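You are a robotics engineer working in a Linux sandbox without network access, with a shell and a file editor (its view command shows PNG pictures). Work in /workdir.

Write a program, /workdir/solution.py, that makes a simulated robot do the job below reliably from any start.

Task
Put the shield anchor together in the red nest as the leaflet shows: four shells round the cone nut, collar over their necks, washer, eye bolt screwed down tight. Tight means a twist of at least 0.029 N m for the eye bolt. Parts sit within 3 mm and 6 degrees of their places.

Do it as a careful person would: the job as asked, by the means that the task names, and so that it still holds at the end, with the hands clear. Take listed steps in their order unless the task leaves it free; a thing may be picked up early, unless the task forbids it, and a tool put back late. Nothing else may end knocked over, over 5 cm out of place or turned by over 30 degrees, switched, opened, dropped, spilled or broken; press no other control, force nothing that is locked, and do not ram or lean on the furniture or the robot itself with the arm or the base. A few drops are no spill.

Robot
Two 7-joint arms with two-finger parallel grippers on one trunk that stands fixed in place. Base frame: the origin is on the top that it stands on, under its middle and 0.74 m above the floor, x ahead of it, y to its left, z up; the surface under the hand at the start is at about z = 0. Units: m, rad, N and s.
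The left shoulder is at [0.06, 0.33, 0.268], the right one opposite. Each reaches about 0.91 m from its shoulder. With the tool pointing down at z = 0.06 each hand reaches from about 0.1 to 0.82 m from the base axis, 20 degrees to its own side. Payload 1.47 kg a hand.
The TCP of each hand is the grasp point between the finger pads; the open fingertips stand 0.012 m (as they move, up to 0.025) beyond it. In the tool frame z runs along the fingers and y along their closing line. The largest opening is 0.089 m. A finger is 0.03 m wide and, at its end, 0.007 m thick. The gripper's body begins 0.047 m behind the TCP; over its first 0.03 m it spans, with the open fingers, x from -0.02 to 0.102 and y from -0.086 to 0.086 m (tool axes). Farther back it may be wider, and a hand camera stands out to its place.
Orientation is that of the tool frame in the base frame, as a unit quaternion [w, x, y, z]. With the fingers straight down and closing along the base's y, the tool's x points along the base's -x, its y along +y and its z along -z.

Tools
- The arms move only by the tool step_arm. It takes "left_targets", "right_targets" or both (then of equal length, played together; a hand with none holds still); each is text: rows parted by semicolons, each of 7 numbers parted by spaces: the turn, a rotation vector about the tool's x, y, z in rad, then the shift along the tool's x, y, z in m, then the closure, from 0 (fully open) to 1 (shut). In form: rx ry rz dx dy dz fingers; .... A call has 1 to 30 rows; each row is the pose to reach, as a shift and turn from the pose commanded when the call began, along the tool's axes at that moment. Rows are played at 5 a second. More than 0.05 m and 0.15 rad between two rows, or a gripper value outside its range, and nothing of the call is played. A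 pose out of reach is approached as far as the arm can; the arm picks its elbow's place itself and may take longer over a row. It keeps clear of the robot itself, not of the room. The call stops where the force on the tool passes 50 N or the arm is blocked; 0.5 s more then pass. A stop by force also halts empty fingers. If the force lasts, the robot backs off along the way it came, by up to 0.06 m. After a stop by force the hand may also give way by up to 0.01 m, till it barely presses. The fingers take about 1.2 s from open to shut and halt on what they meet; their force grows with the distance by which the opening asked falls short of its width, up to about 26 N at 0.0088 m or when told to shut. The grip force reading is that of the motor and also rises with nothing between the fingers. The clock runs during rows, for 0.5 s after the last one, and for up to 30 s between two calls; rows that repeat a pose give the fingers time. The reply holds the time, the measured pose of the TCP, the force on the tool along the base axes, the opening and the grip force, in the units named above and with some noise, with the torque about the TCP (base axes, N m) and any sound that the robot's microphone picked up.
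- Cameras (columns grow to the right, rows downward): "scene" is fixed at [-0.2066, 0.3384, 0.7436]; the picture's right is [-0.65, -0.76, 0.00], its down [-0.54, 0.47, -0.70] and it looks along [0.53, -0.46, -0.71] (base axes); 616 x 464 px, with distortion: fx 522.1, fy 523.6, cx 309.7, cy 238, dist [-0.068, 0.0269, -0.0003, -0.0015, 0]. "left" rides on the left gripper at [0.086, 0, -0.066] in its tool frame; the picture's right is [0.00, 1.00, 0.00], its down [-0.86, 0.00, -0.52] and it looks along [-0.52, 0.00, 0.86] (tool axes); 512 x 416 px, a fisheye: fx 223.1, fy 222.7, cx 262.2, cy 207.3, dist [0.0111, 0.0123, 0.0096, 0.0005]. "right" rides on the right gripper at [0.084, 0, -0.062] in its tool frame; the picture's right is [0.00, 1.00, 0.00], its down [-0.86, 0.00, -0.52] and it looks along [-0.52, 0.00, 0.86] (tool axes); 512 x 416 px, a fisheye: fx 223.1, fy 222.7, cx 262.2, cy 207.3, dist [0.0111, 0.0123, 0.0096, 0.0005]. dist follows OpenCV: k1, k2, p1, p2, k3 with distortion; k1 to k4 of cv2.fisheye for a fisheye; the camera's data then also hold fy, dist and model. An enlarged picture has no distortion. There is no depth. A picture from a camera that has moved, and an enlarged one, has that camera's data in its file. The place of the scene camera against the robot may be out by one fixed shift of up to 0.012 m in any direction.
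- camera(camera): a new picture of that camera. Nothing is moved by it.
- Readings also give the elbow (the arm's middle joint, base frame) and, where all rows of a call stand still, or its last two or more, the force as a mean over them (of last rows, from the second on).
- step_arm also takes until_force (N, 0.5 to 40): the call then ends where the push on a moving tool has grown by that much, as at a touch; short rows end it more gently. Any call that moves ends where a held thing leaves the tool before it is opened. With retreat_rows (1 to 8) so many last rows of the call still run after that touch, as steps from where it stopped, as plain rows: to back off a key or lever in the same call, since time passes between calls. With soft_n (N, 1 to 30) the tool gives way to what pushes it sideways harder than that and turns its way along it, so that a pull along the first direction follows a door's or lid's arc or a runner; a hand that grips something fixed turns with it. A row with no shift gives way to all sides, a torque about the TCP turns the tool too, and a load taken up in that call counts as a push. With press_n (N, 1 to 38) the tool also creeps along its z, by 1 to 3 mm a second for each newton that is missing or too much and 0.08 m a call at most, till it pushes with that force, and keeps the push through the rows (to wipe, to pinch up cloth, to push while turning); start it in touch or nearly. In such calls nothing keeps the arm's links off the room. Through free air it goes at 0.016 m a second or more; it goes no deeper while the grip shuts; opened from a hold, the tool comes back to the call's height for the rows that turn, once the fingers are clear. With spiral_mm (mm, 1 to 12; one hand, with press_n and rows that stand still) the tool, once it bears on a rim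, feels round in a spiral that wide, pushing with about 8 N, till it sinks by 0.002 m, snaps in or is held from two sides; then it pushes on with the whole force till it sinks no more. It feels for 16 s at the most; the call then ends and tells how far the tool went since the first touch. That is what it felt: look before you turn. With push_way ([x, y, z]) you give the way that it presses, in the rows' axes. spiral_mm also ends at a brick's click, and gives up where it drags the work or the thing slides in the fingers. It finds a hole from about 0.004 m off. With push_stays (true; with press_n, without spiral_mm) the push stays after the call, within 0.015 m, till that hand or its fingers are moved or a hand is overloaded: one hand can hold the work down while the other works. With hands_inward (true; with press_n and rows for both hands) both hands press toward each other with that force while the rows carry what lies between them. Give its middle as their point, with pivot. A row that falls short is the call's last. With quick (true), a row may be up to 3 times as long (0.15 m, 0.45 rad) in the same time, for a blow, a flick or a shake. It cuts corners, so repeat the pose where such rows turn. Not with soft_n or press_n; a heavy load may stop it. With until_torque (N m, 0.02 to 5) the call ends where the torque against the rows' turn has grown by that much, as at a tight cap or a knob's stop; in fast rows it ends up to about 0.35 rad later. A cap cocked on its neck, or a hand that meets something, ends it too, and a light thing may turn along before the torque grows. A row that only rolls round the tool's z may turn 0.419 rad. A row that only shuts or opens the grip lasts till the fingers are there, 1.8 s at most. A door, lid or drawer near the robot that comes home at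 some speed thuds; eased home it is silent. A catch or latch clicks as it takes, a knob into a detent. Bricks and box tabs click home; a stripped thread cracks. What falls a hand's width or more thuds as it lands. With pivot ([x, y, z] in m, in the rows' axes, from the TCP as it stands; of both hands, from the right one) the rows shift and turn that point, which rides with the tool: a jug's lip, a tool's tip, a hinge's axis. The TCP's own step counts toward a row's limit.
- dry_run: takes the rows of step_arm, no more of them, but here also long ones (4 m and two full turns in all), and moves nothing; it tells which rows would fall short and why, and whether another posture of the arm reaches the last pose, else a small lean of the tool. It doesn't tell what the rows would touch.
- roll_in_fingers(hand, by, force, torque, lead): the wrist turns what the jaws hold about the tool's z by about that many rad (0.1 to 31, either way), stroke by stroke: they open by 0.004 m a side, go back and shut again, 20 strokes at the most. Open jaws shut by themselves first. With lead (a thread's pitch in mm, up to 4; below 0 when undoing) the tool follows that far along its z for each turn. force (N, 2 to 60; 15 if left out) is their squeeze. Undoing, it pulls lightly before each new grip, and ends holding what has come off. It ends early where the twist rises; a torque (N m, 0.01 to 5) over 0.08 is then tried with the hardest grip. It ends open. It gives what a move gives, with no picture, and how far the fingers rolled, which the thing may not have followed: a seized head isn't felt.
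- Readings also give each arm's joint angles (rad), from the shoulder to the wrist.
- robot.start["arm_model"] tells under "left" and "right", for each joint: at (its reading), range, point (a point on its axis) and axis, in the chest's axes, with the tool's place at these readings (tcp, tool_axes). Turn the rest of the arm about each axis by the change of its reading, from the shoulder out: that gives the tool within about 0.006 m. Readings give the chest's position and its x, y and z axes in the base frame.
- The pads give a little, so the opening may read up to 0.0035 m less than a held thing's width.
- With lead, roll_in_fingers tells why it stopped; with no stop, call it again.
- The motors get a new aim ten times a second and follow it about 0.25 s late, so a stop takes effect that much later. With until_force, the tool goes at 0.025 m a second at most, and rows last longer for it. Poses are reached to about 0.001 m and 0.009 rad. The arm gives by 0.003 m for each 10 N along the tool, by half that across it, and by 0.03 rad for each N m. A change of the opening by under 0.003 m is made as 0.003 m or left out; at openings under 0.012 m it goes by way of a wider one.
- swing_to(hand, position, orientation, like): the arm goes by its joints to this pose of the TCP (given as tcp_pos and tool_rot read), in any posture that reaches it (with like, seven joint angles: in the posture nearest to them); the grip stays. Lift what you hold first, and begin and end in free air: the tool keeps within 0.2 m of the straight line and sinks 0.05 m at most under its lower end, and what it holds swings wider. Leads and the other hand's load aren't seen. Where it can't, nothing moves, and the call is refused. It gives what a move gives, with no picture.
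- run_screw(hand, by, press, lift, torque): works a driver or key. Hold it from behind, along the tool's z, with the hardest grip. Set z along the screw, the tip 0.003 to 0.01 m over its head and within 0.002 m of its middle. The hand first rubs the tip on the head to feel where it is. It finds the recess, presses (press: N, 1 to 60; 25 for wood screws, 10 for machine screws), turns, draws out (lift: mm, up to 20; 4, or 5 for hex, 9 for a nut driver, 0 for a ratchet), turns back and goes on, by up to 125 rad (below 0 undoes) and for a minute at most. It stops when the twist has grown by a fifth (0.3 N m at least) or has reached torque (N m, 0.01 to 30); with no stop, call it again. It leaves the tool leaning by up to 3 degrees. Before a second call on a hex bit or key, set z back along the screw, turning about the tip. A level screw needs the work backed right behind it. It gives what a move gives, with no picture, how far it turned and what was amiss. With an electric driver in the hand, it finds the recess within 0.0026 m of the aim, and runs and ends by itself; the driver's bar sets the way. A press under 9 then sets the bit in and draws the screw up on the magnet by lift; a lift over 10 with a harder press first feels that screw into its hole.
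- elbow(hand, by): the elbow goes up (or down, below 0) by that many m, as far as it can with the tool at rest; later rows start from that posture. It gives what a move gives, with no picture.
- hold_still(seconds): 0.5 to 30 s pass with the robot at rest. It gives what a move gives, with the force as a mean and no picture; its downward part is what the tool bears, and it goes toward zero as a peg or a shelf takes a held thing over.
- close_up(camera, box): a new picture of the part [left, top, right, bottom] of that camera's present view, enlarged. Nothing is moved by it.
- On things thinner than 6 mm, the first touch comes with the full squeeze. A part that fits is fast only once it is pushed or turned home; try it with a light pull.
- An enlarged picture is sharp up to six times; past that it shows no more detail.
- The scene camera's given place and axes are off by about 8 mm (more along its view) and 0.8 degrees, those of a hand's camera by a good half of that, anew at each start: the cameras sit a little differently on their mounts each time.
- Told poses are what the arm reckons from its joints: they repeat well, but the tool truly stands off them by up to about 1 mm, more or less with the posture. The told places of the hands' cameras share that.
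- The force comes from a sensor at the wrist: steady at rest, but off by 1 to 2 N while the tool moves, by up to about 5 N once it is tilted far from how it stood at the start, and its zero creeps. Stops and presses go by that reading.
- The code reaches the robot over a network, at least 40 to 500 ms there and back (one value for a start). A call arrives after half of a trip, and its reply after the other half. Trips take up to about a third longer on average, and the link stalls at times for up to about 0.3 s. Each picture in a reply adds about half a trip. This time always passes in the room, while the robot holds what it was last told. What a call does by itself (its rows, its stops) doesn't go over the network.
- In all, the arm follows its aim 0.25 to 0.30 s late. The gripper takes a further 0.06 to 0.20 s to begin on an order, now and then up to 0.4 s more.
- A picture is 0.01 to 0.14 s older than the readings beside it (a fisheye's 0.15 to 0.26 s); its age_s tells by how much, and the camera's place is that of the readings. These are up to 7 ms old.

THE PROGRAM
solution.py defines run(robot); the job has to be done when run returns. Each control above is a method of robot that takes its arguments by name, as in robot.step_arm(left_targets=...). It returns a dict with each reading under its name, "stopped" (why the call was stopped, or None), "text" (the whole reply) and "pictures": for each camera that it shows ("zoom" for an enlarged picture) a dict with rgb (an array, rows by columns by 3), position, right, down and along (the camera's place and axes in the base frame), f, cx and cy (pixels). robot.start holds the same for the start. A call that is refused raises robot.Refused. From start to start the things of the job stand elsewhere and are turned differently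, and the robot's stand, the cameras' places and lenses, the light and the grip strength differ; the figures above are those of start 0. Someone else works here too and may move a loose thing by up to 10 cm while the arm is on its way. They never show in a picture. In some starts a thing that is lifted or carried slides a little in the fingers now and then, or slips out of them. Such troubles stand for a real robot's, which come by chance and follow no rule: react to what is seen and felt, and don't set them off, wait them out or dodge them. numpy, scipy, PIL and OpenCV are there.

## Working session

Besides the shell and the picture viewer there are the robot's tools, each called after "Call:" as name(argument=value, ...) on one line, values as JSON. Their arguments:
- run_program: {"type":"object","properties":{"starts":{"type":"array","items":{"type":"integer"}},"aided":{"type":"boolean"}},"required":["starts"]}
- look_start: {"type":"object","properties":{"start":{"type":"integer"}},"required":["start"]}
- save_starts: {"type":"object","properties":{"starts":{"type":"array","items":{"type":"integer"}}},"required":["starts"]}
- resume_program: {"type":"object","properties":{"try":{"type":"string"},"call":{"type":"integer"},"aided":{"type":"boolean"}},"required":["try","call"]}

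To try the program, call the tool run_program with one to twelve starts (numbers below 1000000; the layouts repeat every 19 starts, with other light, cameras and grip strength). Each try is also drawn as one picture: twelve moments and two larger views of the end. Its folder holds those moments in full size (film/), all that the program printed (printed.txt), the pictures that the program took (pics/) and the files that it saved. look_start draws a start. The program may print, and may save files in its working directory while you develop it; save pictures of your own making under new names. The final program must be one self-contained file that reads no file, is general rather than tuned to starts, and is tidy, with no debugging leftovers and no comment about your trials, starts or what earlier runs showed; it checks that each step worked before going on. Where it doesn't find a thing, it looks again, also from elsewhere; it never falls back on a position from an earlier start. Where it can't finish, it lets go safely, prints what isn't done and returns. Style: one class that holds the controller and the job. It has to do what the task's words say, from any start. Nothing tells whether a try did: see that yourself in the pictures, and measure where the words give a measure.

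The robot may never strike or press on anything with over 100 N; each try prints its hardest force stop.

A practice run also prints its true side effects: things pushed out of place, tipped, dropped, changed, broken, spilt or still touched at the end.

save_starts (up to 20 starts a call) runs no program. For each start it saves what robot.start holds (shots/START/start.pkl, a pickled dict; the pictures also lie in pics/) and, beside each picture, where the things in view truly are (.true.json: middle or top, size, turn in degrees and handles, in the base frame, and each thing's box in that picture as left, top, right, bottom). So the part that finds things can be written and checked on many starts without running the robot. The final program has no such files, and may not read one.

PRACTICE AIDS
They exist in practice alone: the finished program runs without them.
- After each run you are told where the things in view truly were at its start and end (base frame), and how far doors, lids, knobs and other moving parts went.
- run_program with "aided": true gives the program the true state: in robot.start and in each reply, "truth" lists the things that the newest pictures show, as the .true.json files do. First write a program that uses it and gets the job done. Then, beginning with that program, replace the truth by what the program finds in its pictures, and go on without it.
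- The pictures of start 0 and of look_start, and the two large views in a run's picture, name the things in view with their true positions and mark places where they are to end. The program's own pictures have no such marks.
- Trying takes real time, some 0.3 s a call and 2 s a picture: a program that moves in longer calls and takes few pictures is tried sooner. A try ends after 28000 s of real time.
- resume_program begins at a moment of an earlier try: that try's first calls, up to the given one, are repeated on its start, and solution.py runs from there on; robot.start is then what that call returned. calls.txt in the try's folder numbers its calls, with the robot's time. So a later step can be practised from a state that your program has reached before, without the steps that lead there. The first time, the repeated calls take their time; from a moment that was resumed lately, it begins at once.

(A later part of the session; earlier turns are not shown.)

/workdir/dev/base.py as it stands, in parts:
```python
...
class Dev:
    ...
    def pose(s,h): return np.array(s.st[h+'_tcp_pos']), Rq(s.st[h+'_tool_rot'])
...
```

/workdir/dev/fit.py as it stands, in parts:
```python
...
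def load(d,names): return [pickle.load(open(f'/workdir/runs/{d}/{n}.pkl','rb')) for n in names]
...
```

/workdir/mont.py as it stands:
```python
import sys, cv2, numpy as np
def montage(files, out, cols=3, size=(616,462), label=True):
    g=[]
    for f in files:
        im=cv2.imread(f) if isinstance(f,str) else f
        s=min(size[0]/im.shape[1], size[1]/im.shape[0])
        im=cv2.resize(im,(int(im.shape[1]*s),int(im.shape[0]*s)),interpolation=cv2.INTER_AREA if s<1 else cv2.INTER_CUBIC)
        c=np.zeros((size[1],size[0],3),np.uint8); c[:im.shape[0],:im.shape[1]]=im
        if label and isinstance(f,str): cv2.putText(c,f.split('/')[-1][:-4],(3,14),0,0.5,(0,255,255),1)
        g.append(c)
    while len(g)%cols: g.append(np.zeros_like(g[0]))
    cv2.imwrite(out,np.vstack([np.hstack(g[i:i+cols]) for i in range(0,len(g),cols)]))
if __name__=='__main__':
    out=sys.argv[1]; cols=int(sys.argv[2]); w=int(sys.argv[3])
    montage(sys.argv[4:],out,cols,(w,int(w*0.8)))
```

View /workdir/v/a.png

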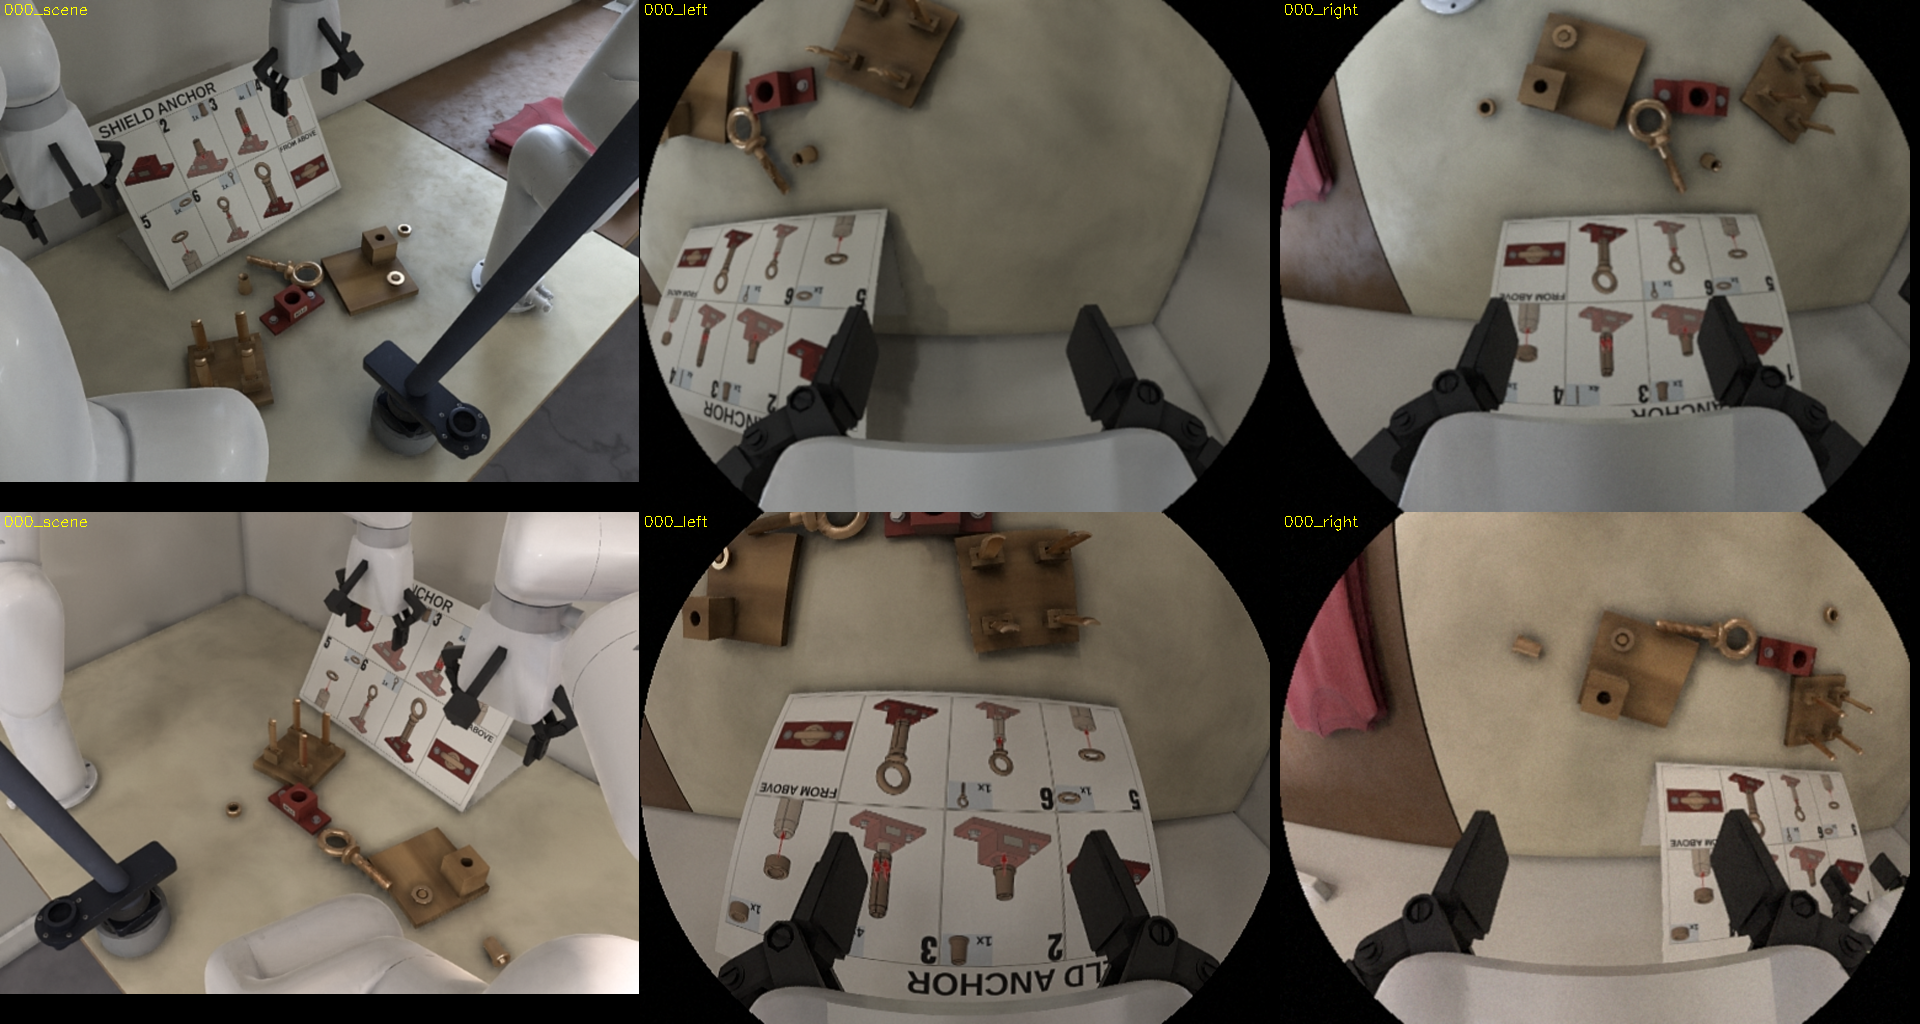

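```bash
cd /workdir; python3 - <<'E'
import json,glob,pickle,numpy as np
for s in range(19):
    T={}
    for f in glob.glob(f'shots/{s}/pics/*.true.json'):
        for t in json.load(open(f))['things']:
            T[(t['name'],tuple(t['centre']))]=t
    st=pickle.load(open(f'shots/{s}/start.pkl','rb'))
    o=[]
    for (n,c),t in sorted(T.items()):
        if n=='shield shell': continue
        o.append('%s(%d,%d,%d y%d t%d)'%({'cone nut':'nut','shield collar':'col','thick washer':'w','eye bolt':'B','shield anchor leaflet':'L','shell holder':'SH','eye bolt holder':'BH'}.get(n,n),*[round(v*1000) for v in c],t['yaw'],t['tilt']))
    print(s,' '.join(o),'|',np.round(st['left_tcp_pos'],2),np.round(st['right_tcp_pos'],2), np.round(st['chest position'],3))
st=pickle.load(open('shots/0/start.pkl','rb'))
print(st.keys()); print(json.dumps(st['arm_model'],default=lambda a:np.round(a,4).tolist()))
print({k:v for k,v in st['pictures']['left'].items() if k!='rgb'})
E
```

```text
0 nut(356,28,18 y122 t0) B(338,-46,18 y-61 t90) BH(233,-154,29 y-109 t0) SH(230,148,19 y-117 t0) L(542,-75,133 y-88 t0) col(273,-291,6 y164 t0) w(188,-175,25 y-109 t0) | [0.4  0.24 0.27] [ 0.37 -0.13  0.32] [ 0.    -0.     0.268]
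1 nut(212,-8,18 y-147 t0) B(445,-19,18 y0 t90) BH(228,-120,29 y-95 t0) SH(207,180,19 y-79 t0) L(597,-58,133 y-90 t0) col(230,-260,6 y-143 t0) w(190,-150,25 y-95 t0) | [0.4  0.22 0.28] [ 0.49 -0.09  0.29] [-0.    -0.     0.268]
2 nut(393,89,18 y-50 t0) B(421,-200,17 y-73 t90) BH(390,-101,29 y-83 t0) SH(309,228,19 y-76 t0) L(618,-30,133 y-91 t0) col(220,-43,6 y-31 t0) w(358,-139,25 y-83 t0) | [0.39 0.25 0.3 ] [ 0.46 -0.07  0.27] [ 0.    -0.     0.268]
3 nut(372,6,18 y165 t0) B(434,-203,18 y1 t90) BH(279,-184,29 y-75 t0) SH(388,177,19 y-92 t0) L(611,30,133 y-92 t0) col(279,-44,6 y60 t0) w(253,-226,25 y-75 t0) | [0.43 0.17 0.26] [ 0.42 -0.18  0.26] [ 0.    -0.     0.268]
4 nut(400,-14,18 y-37 t0) B(68,-132,18 y-131 t90) BH(198,-122,29 y-58 t0) SH(369,160,19 y-121 t0) L(598,-36,133 y-85 t0) col(98,-60,6 y23 t0) w(185,-170,25 y-58 t0) | [0.34 0.19 0.34] [ 0.43 -0.18  0.27] [-0.    -0.     0.268]
5 nut(322,-385,11 y117 t97) B(299,-145,18 y175 t93) BH(359,-239,29 y-107 t0) SH(397,80,19 y-80 t0) L(611,3,133 y-93 t0) col(236,70,6 y-127 t0) w(315,-261,25 y-107 t0) | [0.51 0.02 0.25] [ 0.37 -0.28  0.31] [0.    0.    0.268]
6 nut(306,13,18 y-175 t0) B(251,-105,18 y49 t90) BH(394,-136,29 y-77 t0) SH(197,185,19 y-79 t0) L(594,-17,133 y-88 t0) col(249,-29,6 y50 t0) w(367,-177,25 y-77 t0) | [0.39 0.25 0.34] [ 0.46 -0.08  0.27] [-0.    -0.     0.268]
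7 nut(243,-196,18 y-142 t0) B(173,26,18 y32 t90) BH(298,-28,29 y-103 t0) SH(366,294,19 y-66 t0) L(541,-119,133 y-79 t0) col(153,185,6 y-103 t0) w(255,-54,25 y-103 t0) | [0.48 0.35 0.26] [ 0.39 -0.04  0.31] [-0.    -0.     0.268]
8 nut(198,144,18 y37 t0) B(378,61,18 y-35 t90) BH(251,-123,29 y-65 t0) SH(396,257,19 y-55 t0) L(602,42,133 y-89 t0) col(261,78,6 y-137 t0) w(232,-169,25 y-65 t0) | [0.48 0.41 0.32] [ 0.39 -0.06  0.34] [-0.    -0.     0.268]
9 nut(430,47,18 y81 t0) B(91,-151,18 y-21 t90) BH(193,-113,29 y-103 t0) SH(325,210,19 y-105 t0) L(588,-1,133 y-93 t0) col(368,-100,6 y69 t0) w(151,-138,25 y-103 t0) | [0.49 0.36 0.25] [ 0.38 -0.09  0.3 ] [ 0.    -0.     0.268]
10 nut(443,-194,18 y-83 t0) B(114,-65,18 y-8 t90) BH(229,-117,29 y-80 t0) SH(234,150,19 y-108 t0) L(581,-128,133 y-91 t0) col(393,6,6 y164 t0) w(199,-157,25 y-80 t0) | [0.38 0.09 0.33] [ 0.43 -0.27  0.26] [0.    0.    0.268]
11 nut(302,-295,18 y-146 t0) B(390,108,18 y146 t90) BH(186,-114,29 y-60 t0) SH(324,240,19 y-110 t0) L(606,-54,133 y-90 t0) col(216,30,6 y-116 t0) w(172,-161,25 y-60 t0) | [0.37 0.14 0.31] [ 0.44 -0.15  0.28] [0.    0.    0.268]
12 nut(348,66,18 y-33 t0) B(237,-26,18 y58 t95) BH(341,-172,29 y-90 t0) SH(219,170,19 y-61 t0) L(533,-8,133 y-90 t0) col(72,-69,6 y122 t0) w(304,-206,25 y-90 t0) | [0.46 0.23 0.28] [ 0.43 -0.16  0.25] [-0.     0.     0.268]
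13 nut(342,27,18 y34 t0) B(346,-329,17 y25 t90) BH(238,-275,29 y-100 t0) SH(180,146,19 y-82 t0) L(514,-155,133 y-90 t0) col(194,10,10 y8 t21) w(197,-303,25 y-100 t0) | [0.43 0.18 0.29] [ 0.38 -0.26  0.34] [-0.     0.     0.268]
14 nut(389,4,18 y145 t0) B(164,122,18 y-21 t90) BH(315,-122,29 y-108 t0) SH(304,256,19 y-99 t0) L(537,-15,133 y-88 t0) col(325,19,6 y68 t0) w(270,-143,25 y-108 t0) | [0.35 0.31 0.36] [ 0.56 -0.04  0.27] [-0.    -0.     0.268]
15 nut(330,136,11 y-16 t97) B(156,-56,17 y31 t83) BH(223,-134,29 y-108 t0) SH(224,204,19 y-83 t0) L(575,-152,133 y-88 t0) col(345,-145,6 y72 t0) w(178,-156,25 y-108 t0) | [0.44 0.24 0.26] [ 0.47 -0.14  0.25] [ 0.    -0.     0.268]
16 nut(340,-53,18 y89 t0) B(212,-84,18 y-87 t90) BH(311,-171,29 y-107 t0) SH(315,259,19 y-95 t0) L(511,-22,133 y-92 t0) col(126,176,6 y63 t0) w(267,-194,25 y-107 t0) | [0.35 0.3  0.34] [ 0.39 -0.06  0.28] [-0.     0.     0.268]
17 nut(161,97,18 y160 t0) B(351,-104,18 y101 t90) BH(275,-14,29 y-81 t0) SH(335,341,19 y-76 t0) L(553,-9,133 y-87 t0) col(83,16,6 y13 t0) w(245,-53,25 y-81 t0) | [0.34 0.44 0.35] [0.45 0.09 0.26] [ 0.    -0.     0.268]
18 nut(177,-307,18 y158 t0) B(-30,-148,18 y-108 t90) BH(112,-160,29 y-71 t0) SH(271,194,19 y-113 t0) L(440,-114,133 y-88 t0) col(243,-190,6 y-140 t0) w(89,-204,25 y-71 t0) | [0.38 0.11 0.31] [ 0.38 -0.26  0.36] [0.    0.    0.268]
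dict_keys(['stopped', 'text', 't', 'left_tcp_pos', 'left_tool_rot', 'left_wrist_force', 'left_ft_torque', 'left_gripper_width', 'left_finger_force', 'left_joint angles', 'left_elbow', 'right_tcp_pos', 'right_tool_rot', 'right_wrist_force', 'right_ft_torque', 'right_gripper_width', 'right_finger_force', 'right_joint angles', 'right_elbow', 'chest position', 'chest axes', 'pictures', 'arm_model'])
{"left": {"at": [0.63478, -0.45187, -0.30613, 2.33124, -0.13928, 1.24547, -2.74017], "range": [[-3.05433, 3.05433], [-2.02458, 2.05949], [-3.05433, 3.05433], [-0.05236, 3.15905], [-3.05433, 3.05433], [-1.65806, 3.10669], [-3.05433, 3.05433]], "point": [[0.06, 0.33, 0.0], [0.06, 0.33, 0.0], [-0.043, 0.4059, 0.2636], [0.0026, 0.3919, 0.2855], [0.3281, 0.2651, 0.2492], [0.3281, 0.2651, 0.2492], [0.3981, 0.2353, 0.1523]], "axis": [[0.0, 0.0, -1.0], [0.593, 0.8052, 0.0], [0.3516, -0.2589, -0.8996], [0.3471, 0.9285, -0.1316], [-0.8722, 0.3712, 0.3185], [0.3916, 0.9201, 0.0001], [-0.0011, 0.0004, 1.0]], "slides": [false, false, false, false, false, false, false], "tcp": [0.3983, 0.2352, 0.0025], "tool_axes": [[-1.0, 0.0009, -0.0011], [0.0009, 1.0, -0.0004], [0.0011, -0.0004, -1.0]]}, "right": {"at": [1.10375, -0.41294, -0.4283, 2.14885, -0.17139, 1.37514, -2.40175], "range": [[-3.05433, 3.05433], [-2.02458, 2.05949], [-3.05433, 3.05433], [-0.05236, 3.15905], [-3.05433, 3.05433], [-1.65806, 3.10669], [-3.05433, 3.05433]], "point": [[0.06, -0.33, 0.0], [0.06, -0.33, 0.0], [0.0071, -0.435, 0.2684], [0.0462, -0.4057, 0.2876], [0.3139, -0.1786, 0.2958], [0.3139, -0.1786, 0.2958], [0.3699, -0.1273, 0.1988]], "axis": [[0.0, 0.0, 1.0], [-0.8929, 0.4503, 0.0], [-0.1807, -0.3583, 0.9159], [-0.641, 0.7492, 0.1667], [0.7235, 0.6623, -0.1947], [-0.6753, 0.7375, -0.0007], [0.0002, -0.0008, -1.0]], "slides":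 [false, false, false, false, false, false, false], "tcp": [0.37, -0.1274, 0.049], "tool_axes": [[-1.0, -0.0015, -0.0002], [-0.0015, 1.0, -0.0008], [0.0002, -0.0008, -1.0]]}}
{'position': array([0.3112, 0.2349, 0.3365]), 'right': array([ 3.e-04,  1.e+00, -3.e-04]), 'down': array([ 8.552e-01, -1.000e-04,  5.183e-01]), 'along': array([ 5.183e-01, -4.000e-04, -8.552e-01]), 'f': 223.1, 'cx': 262.2, 'cy': 207.3, 'fy': 222.7, 'dist': array([0.0111, 0.0123, 0.0096, 0.0005]), 'model': 'fisheye', 'age_s': 0.222}
```

```bash
cd /workdir; python3 mont.py v/a.png 5 400 $(for s in $(seq 0 18); do echo shots/$s/pics/000_scene.png; done)
```

```text
(no output)
```

View /workdir/v/a.png

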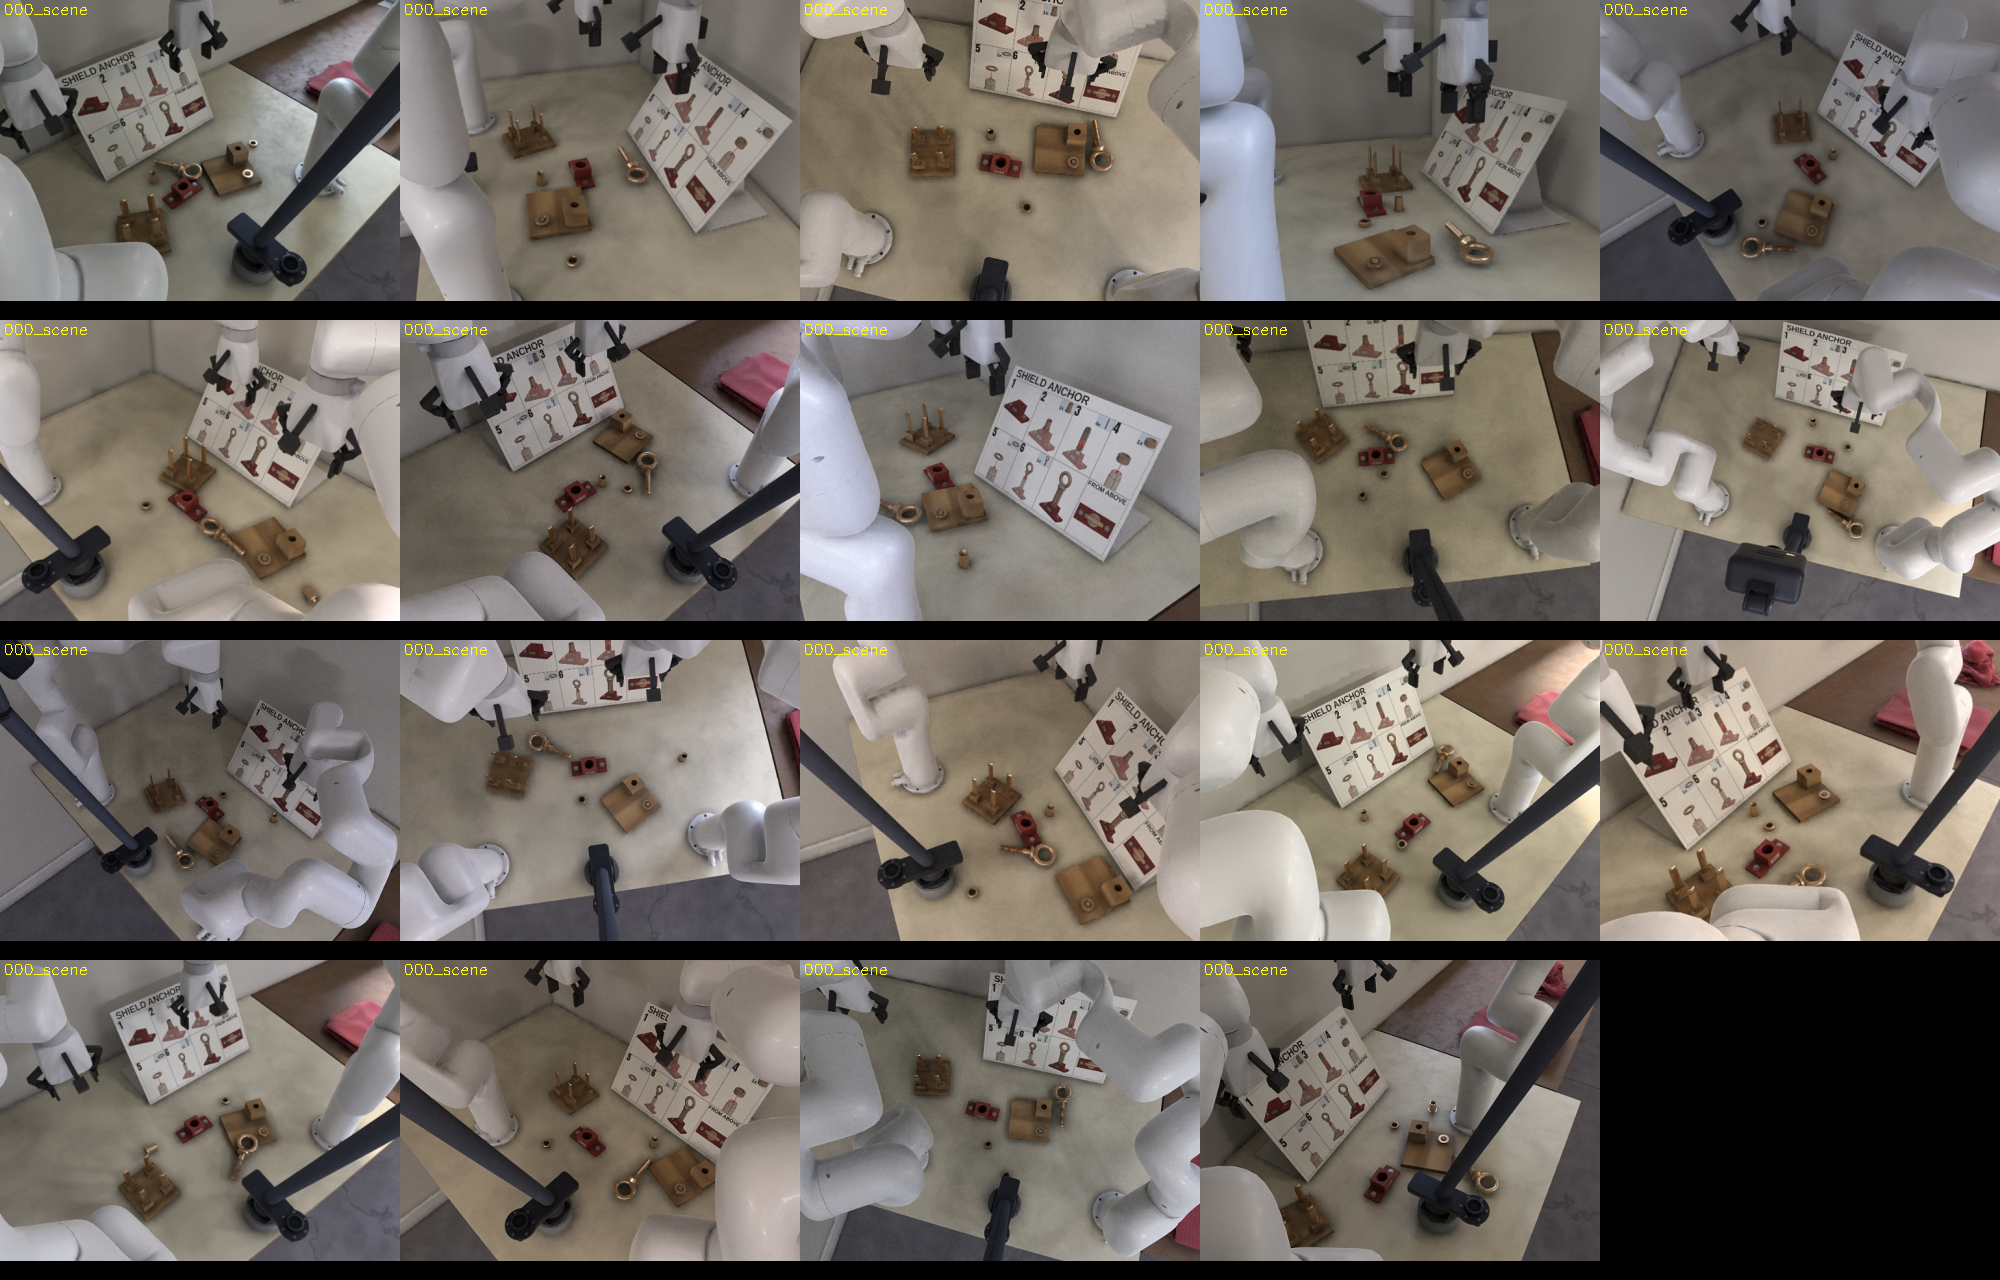

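```bash
cd /workdir; R=runs/006_start2; python3 mont.py v/a.png 5 400 $R/nest0.png $R/bore1.png $R/nut0.png $R/collar0.png $R/washer0.png $R/bolt0.png $R/bh0.png $R/shh0.png $R/sh0.png $R/shtop0.png $R/fing0.png $R/fing2.png $R/fing4.png $R/fing5.png; ls runs/008_start2 runs/010_start2 runs/011_start2 runs/012_start2 runs/013_start2 runs/014_start2| grep png | tr '\n' ' '
```

```text
film.png held0.png held1.png held2.png held3.png held_scene.png nut_done.png nut_done2.png nut_in.png sh_a.png sh_b.png tmp.png done0.png done1.png done2.png done3.png film.png in0.png in1.png in2.png in3.png over0.png over1.png over2.png over3.png sh_a1.png sh_a2.png sh_a3.png tmp.png top0.png top1.png top2.png top3.png b_a.png b_b.png b_c.png b_d.png c_done.png c_on.png c_over.png film.png scene_h.png tmp.png w_done.png w_on.png w_over.png film.png h0.png h1.png h2.png h3.png h4.png h5.png h6.png hs.png tmp.png film.png i0.png s0.png s1.png s2.png s3.png s4.png tmp.png end.png film.png tmp.png 
```

View /workdir/v/a.png

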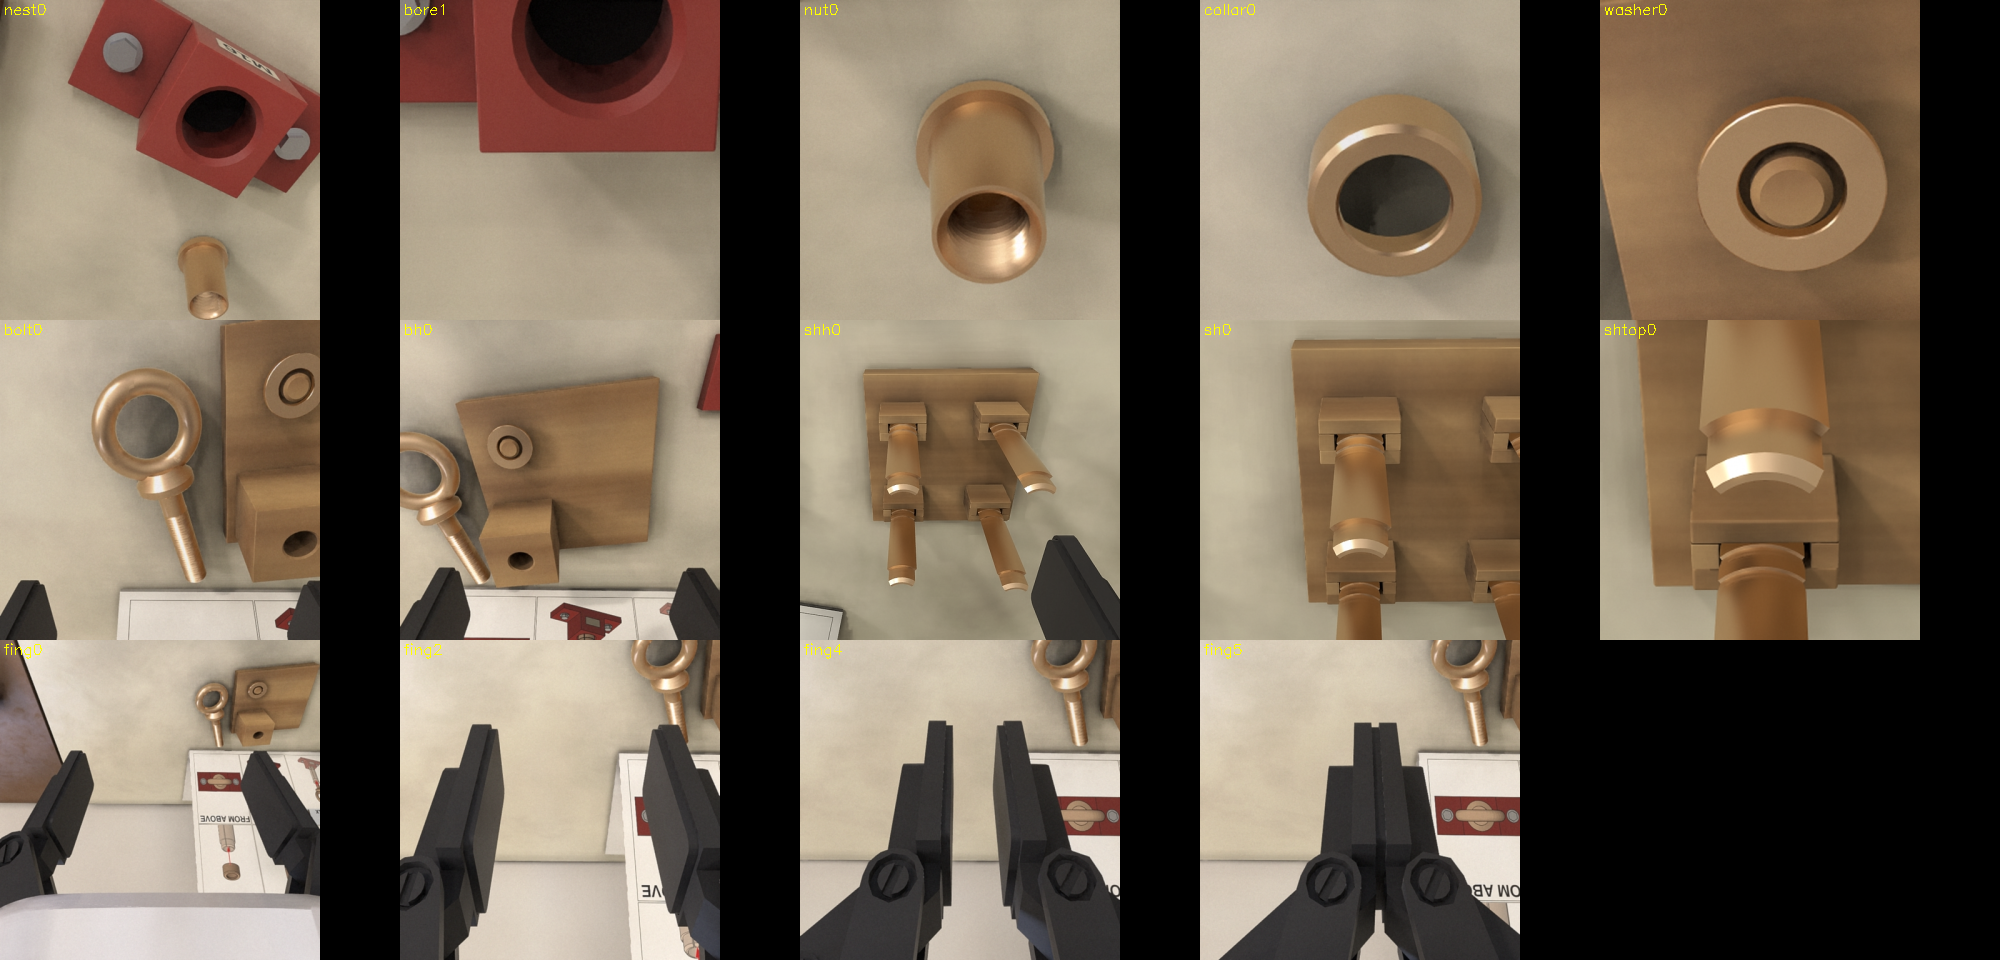

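```bash
mkdir -p /workdir/data; cd /workdir; cat > dev/collect.py <<'E'
import numpy as np, cv2, pickle, os, time
from types import SimpleNamespace as Record
from scipy.spatial.transform import Rotation
def frame(origin=(0,0,0),turn=(0,0,0)):
    T=np.eye(4); T[:3,:3]=Rotation.from_rotvec(turn).as_matrix(); T[:3,3]=origin; return T
def inv(T): return np.linalg.inv(T)
def carry(T,P): return np.asarray(P,float)@T[:3,:3].T+T[:3,3]
def turn_of(T): return Rotation.from_matrix(T[:3,:3]).as_rotvec()
def wrap(a): return (a+np.pi)%(2*np.pi)-np.pi
def upright(p,h): return frame(p,(0,0,h))@frame(turn=(np.pi,0,0))
def project(lens,c):
    r=np.maximum(np.hypot(c[...,0],c[...,1]),1e-9); th=np.arctan2(r,c[...,2]); k=lens.get('dist')
    s=(th*(1+k[0]*th**2+k[1]*th**4+k[2]*th**6+k[3]*th**8) if lens.get('model')=='fisheye' else np.tan(np.minimum(th,1.5)))/r
    return np.stack([lens['f']*c[...,0]*s+lens['cx'],lens.get('fy',lens['f'])*c[...,1]*s+lens['cy']],-1)
def told(p):
    T=np.eye(4); u,_,vt=np.linalg.svd(np.array([p['right'],p['down'],p['along']]).T); T[:3,:3]=u@vt; T[:3,3]=np.array(p['position'])*1000; return T
class C:
    def __init__(s,robot):
        s.robot=robot; s.hands=[Record(name=n,side=k,base=np.array([60,330.*k]),opening=88.8) for n,k in (('left',1),('right',-1))]
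        s.read(robot.start); s.views=[]; s.truth=[]
        for h in s.hands:
            p=robot.start['pictures'][h.name]; h.lens={k:v for k,v in p.items() if k!='rgb'}; h.mount=inv(h.pose)@told(p); s.keep(h,p,'start')
    def read(s,r):
        s.t=r['t']
        for h in s.hands:
            w,x,y,z=r[h.name+'_tool_rot']; h.pose=frame(np.array(r[h.name+'_tcp_pos'])*1000,Rotation.from_quat([x,y,z,w]).as_rotvec())
            h.width=r[h.name+'_gripper_width']*1000; h.joints=np.array(r[h.name+'_joint angles']); h.elbow=r[h.name+'_elbow']
        if r['stopped']: print('STOP',r['stopped'])
    def play(s,h,poses):
        for i in range(0,len(poses),20):
            rows=[[*turn_of(D),*D[:3,3]/1000,1-h.opening/88.8] for D in (inv(h.pose)@T for T in poses[i:i+20])]
            s.read(s.robot.step_arm(**{h.name+'_targets':';'.join(' '.join('%.5f'%v for v in r) for r in rows)}))
    def polar(s,h,T):
        d=T[:2,3]-h.base; az=np.arctan2(d[1],d[0])
        return np.array([np.hypot(*d),az,T[2,3],wrap(np.arctan2(T[1,0],T[0,0])-az)])
    def go(s,h,T):
        a,b=s.polar(h,h.pose),s.polar(h,T)
        def at(q): return upright([*(h.base+q[0]*np.array([np.cos(q[1]),np.sin(q[1])])),q[2]],q[1]+q[3])
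        for n in range(1,200):
            P=[at(a+(b-a)*k/n) for k in range(n+1)]; D=[inv(p)@q for p,q in zip(P,P[1:])]
            if max(np.linalg.norm(d[:3,3]) for d in D)<44 and max(np.linalg.norm(turn_of(d)) for d in D)<0.135: break
        s.play(h,P[1:]+P[-1:])
        print('%.1f'%s.t,h.name,np.round(h.pose[:3,3]),'rho %.2f'%b[3],h.joints,h.elbow)
    def grip(s,h,w):
        h.opening=w; s.play(h,[h.pose]*2)
    def keep(s,h,p,tag):
        v=dict(p,tag=tag,hand=h.name,told=told(p),tool=h.pose.copy(),width=h.width,mount=h.mount,joints=[g.joints for g in s.hands]); s.views.append(v); return v
    def pic(s,h,tag):
        r=s.robot.camera(camera=h.name); s.truth.append(r.get('truth')); return s.keep(h,r['pictures'][h.name],tag)
    def zoom(s,h,X,rad,tag):
        c=carry(inv(h.pose@h.mount),X); u=project(h.lens,c); w=h.lens['f']*rad/np.linalg.norm(c)
        box=[int(max(0,u[0]-w)),int(max(0,u[1]-w)),int(min(512,u[0]+w)),int(min(416,u[1]+w))]
        return s.keep(h,s.robot.close_up(camera=h.name,box=box)['pictures']['zoom'],tag)
def run(robot):
    t0=time.time(); s=C(robot); wide=[]
    for h in s.hands:
        T=h.pose.copy(); T[2,3]=max(T[2,3],330); s.go(h,T)
        s.go(h,upright([290,300*h.side,330],-h.side*np.pi*0.6)); s.pic(h,'out')
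    for h in s.hands:
        s.go(h,upright([260,170*h.side,310],0)); wide.append(s.pic(h,'back'))
        s.go(h,upright([280,300*h.side,300],h.side*np.pi/2)); wide.append(s.pic(h,'park'))
        for w in (10,45,88.8):
            s.grip(h,w); s.pic(h,'fingw')
            if w<50: s.zoom(h,carry(h.pose,[0,0,8]),w/2+25,'fing')
            else:
                for k in (1,-1): s.zoom(h,carry(h.pose,[0,46*k,-5]),30,'fing')
    X,Y=np.meshgrid(np.arange(100,480,2.),np.arange(-200,260,2.)); G=np.stack([X,Y,X*0+20],-1); red=0
    for v in wide:
        uv=project(v,carry(inv(v['told']),G)).astype(np.float32); L=np.log(cv2.remap(v['rgb'],uv[...,0],uv[...,1],1).astype(np.float32)+10)
        red=red+(L[...,0]-L[...,1]>0.55)
    k=cv2.GaussianBlur((red>=3).astype(np.float32),(0,0),12).argmax(); N=G.reshape(-1,3)[k]; print('nest',N)
    for h in s.hands:
        az=np.arctan2(*(N[:2]-h.base)[::-1])
        for rho,z,dx,dy in ((2.3,170,0,0),(0.8,230,0,50),(0.8,230,0,-50),(-0.8,170,0,0),(-2.3,170,0,0),(-2.3,260,0,0)):
            T=upright([N[0],N[1],z],az+rho*h.side)@frame((dx,dy,0))
            if rho==2.3: s.go(h,T@frame((0,0,-70)))
            s.go(h,T); s.zoom(h,N,62,'nest')
            if z==260 or dy>0: s.pic(h,'mid')
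        s.go(h,upright([280,300*h.side,300],h.side*np.pi/2))
    for h in s.hands: s.zoom(h,N,75,'far')
    p=robot.camera(camera='scene')
    start=int(os.getcwd().split('start')[-1])
    pickle.dump(dict(views=s.views,nest=N,truth=s.truth,truth0=robot.start.get('truth'),scene=p['pictures']['scene']),open('/workdir/data/s%d.pkl'%start,'wb'))
    print('robot time',s.t,'real',time.time()-t0)
E
cat > solution.py <<'E'
import sys; sys.path.insert(0,'/workdir/dev')
from collect import run
E
```

```text
(no output)
```

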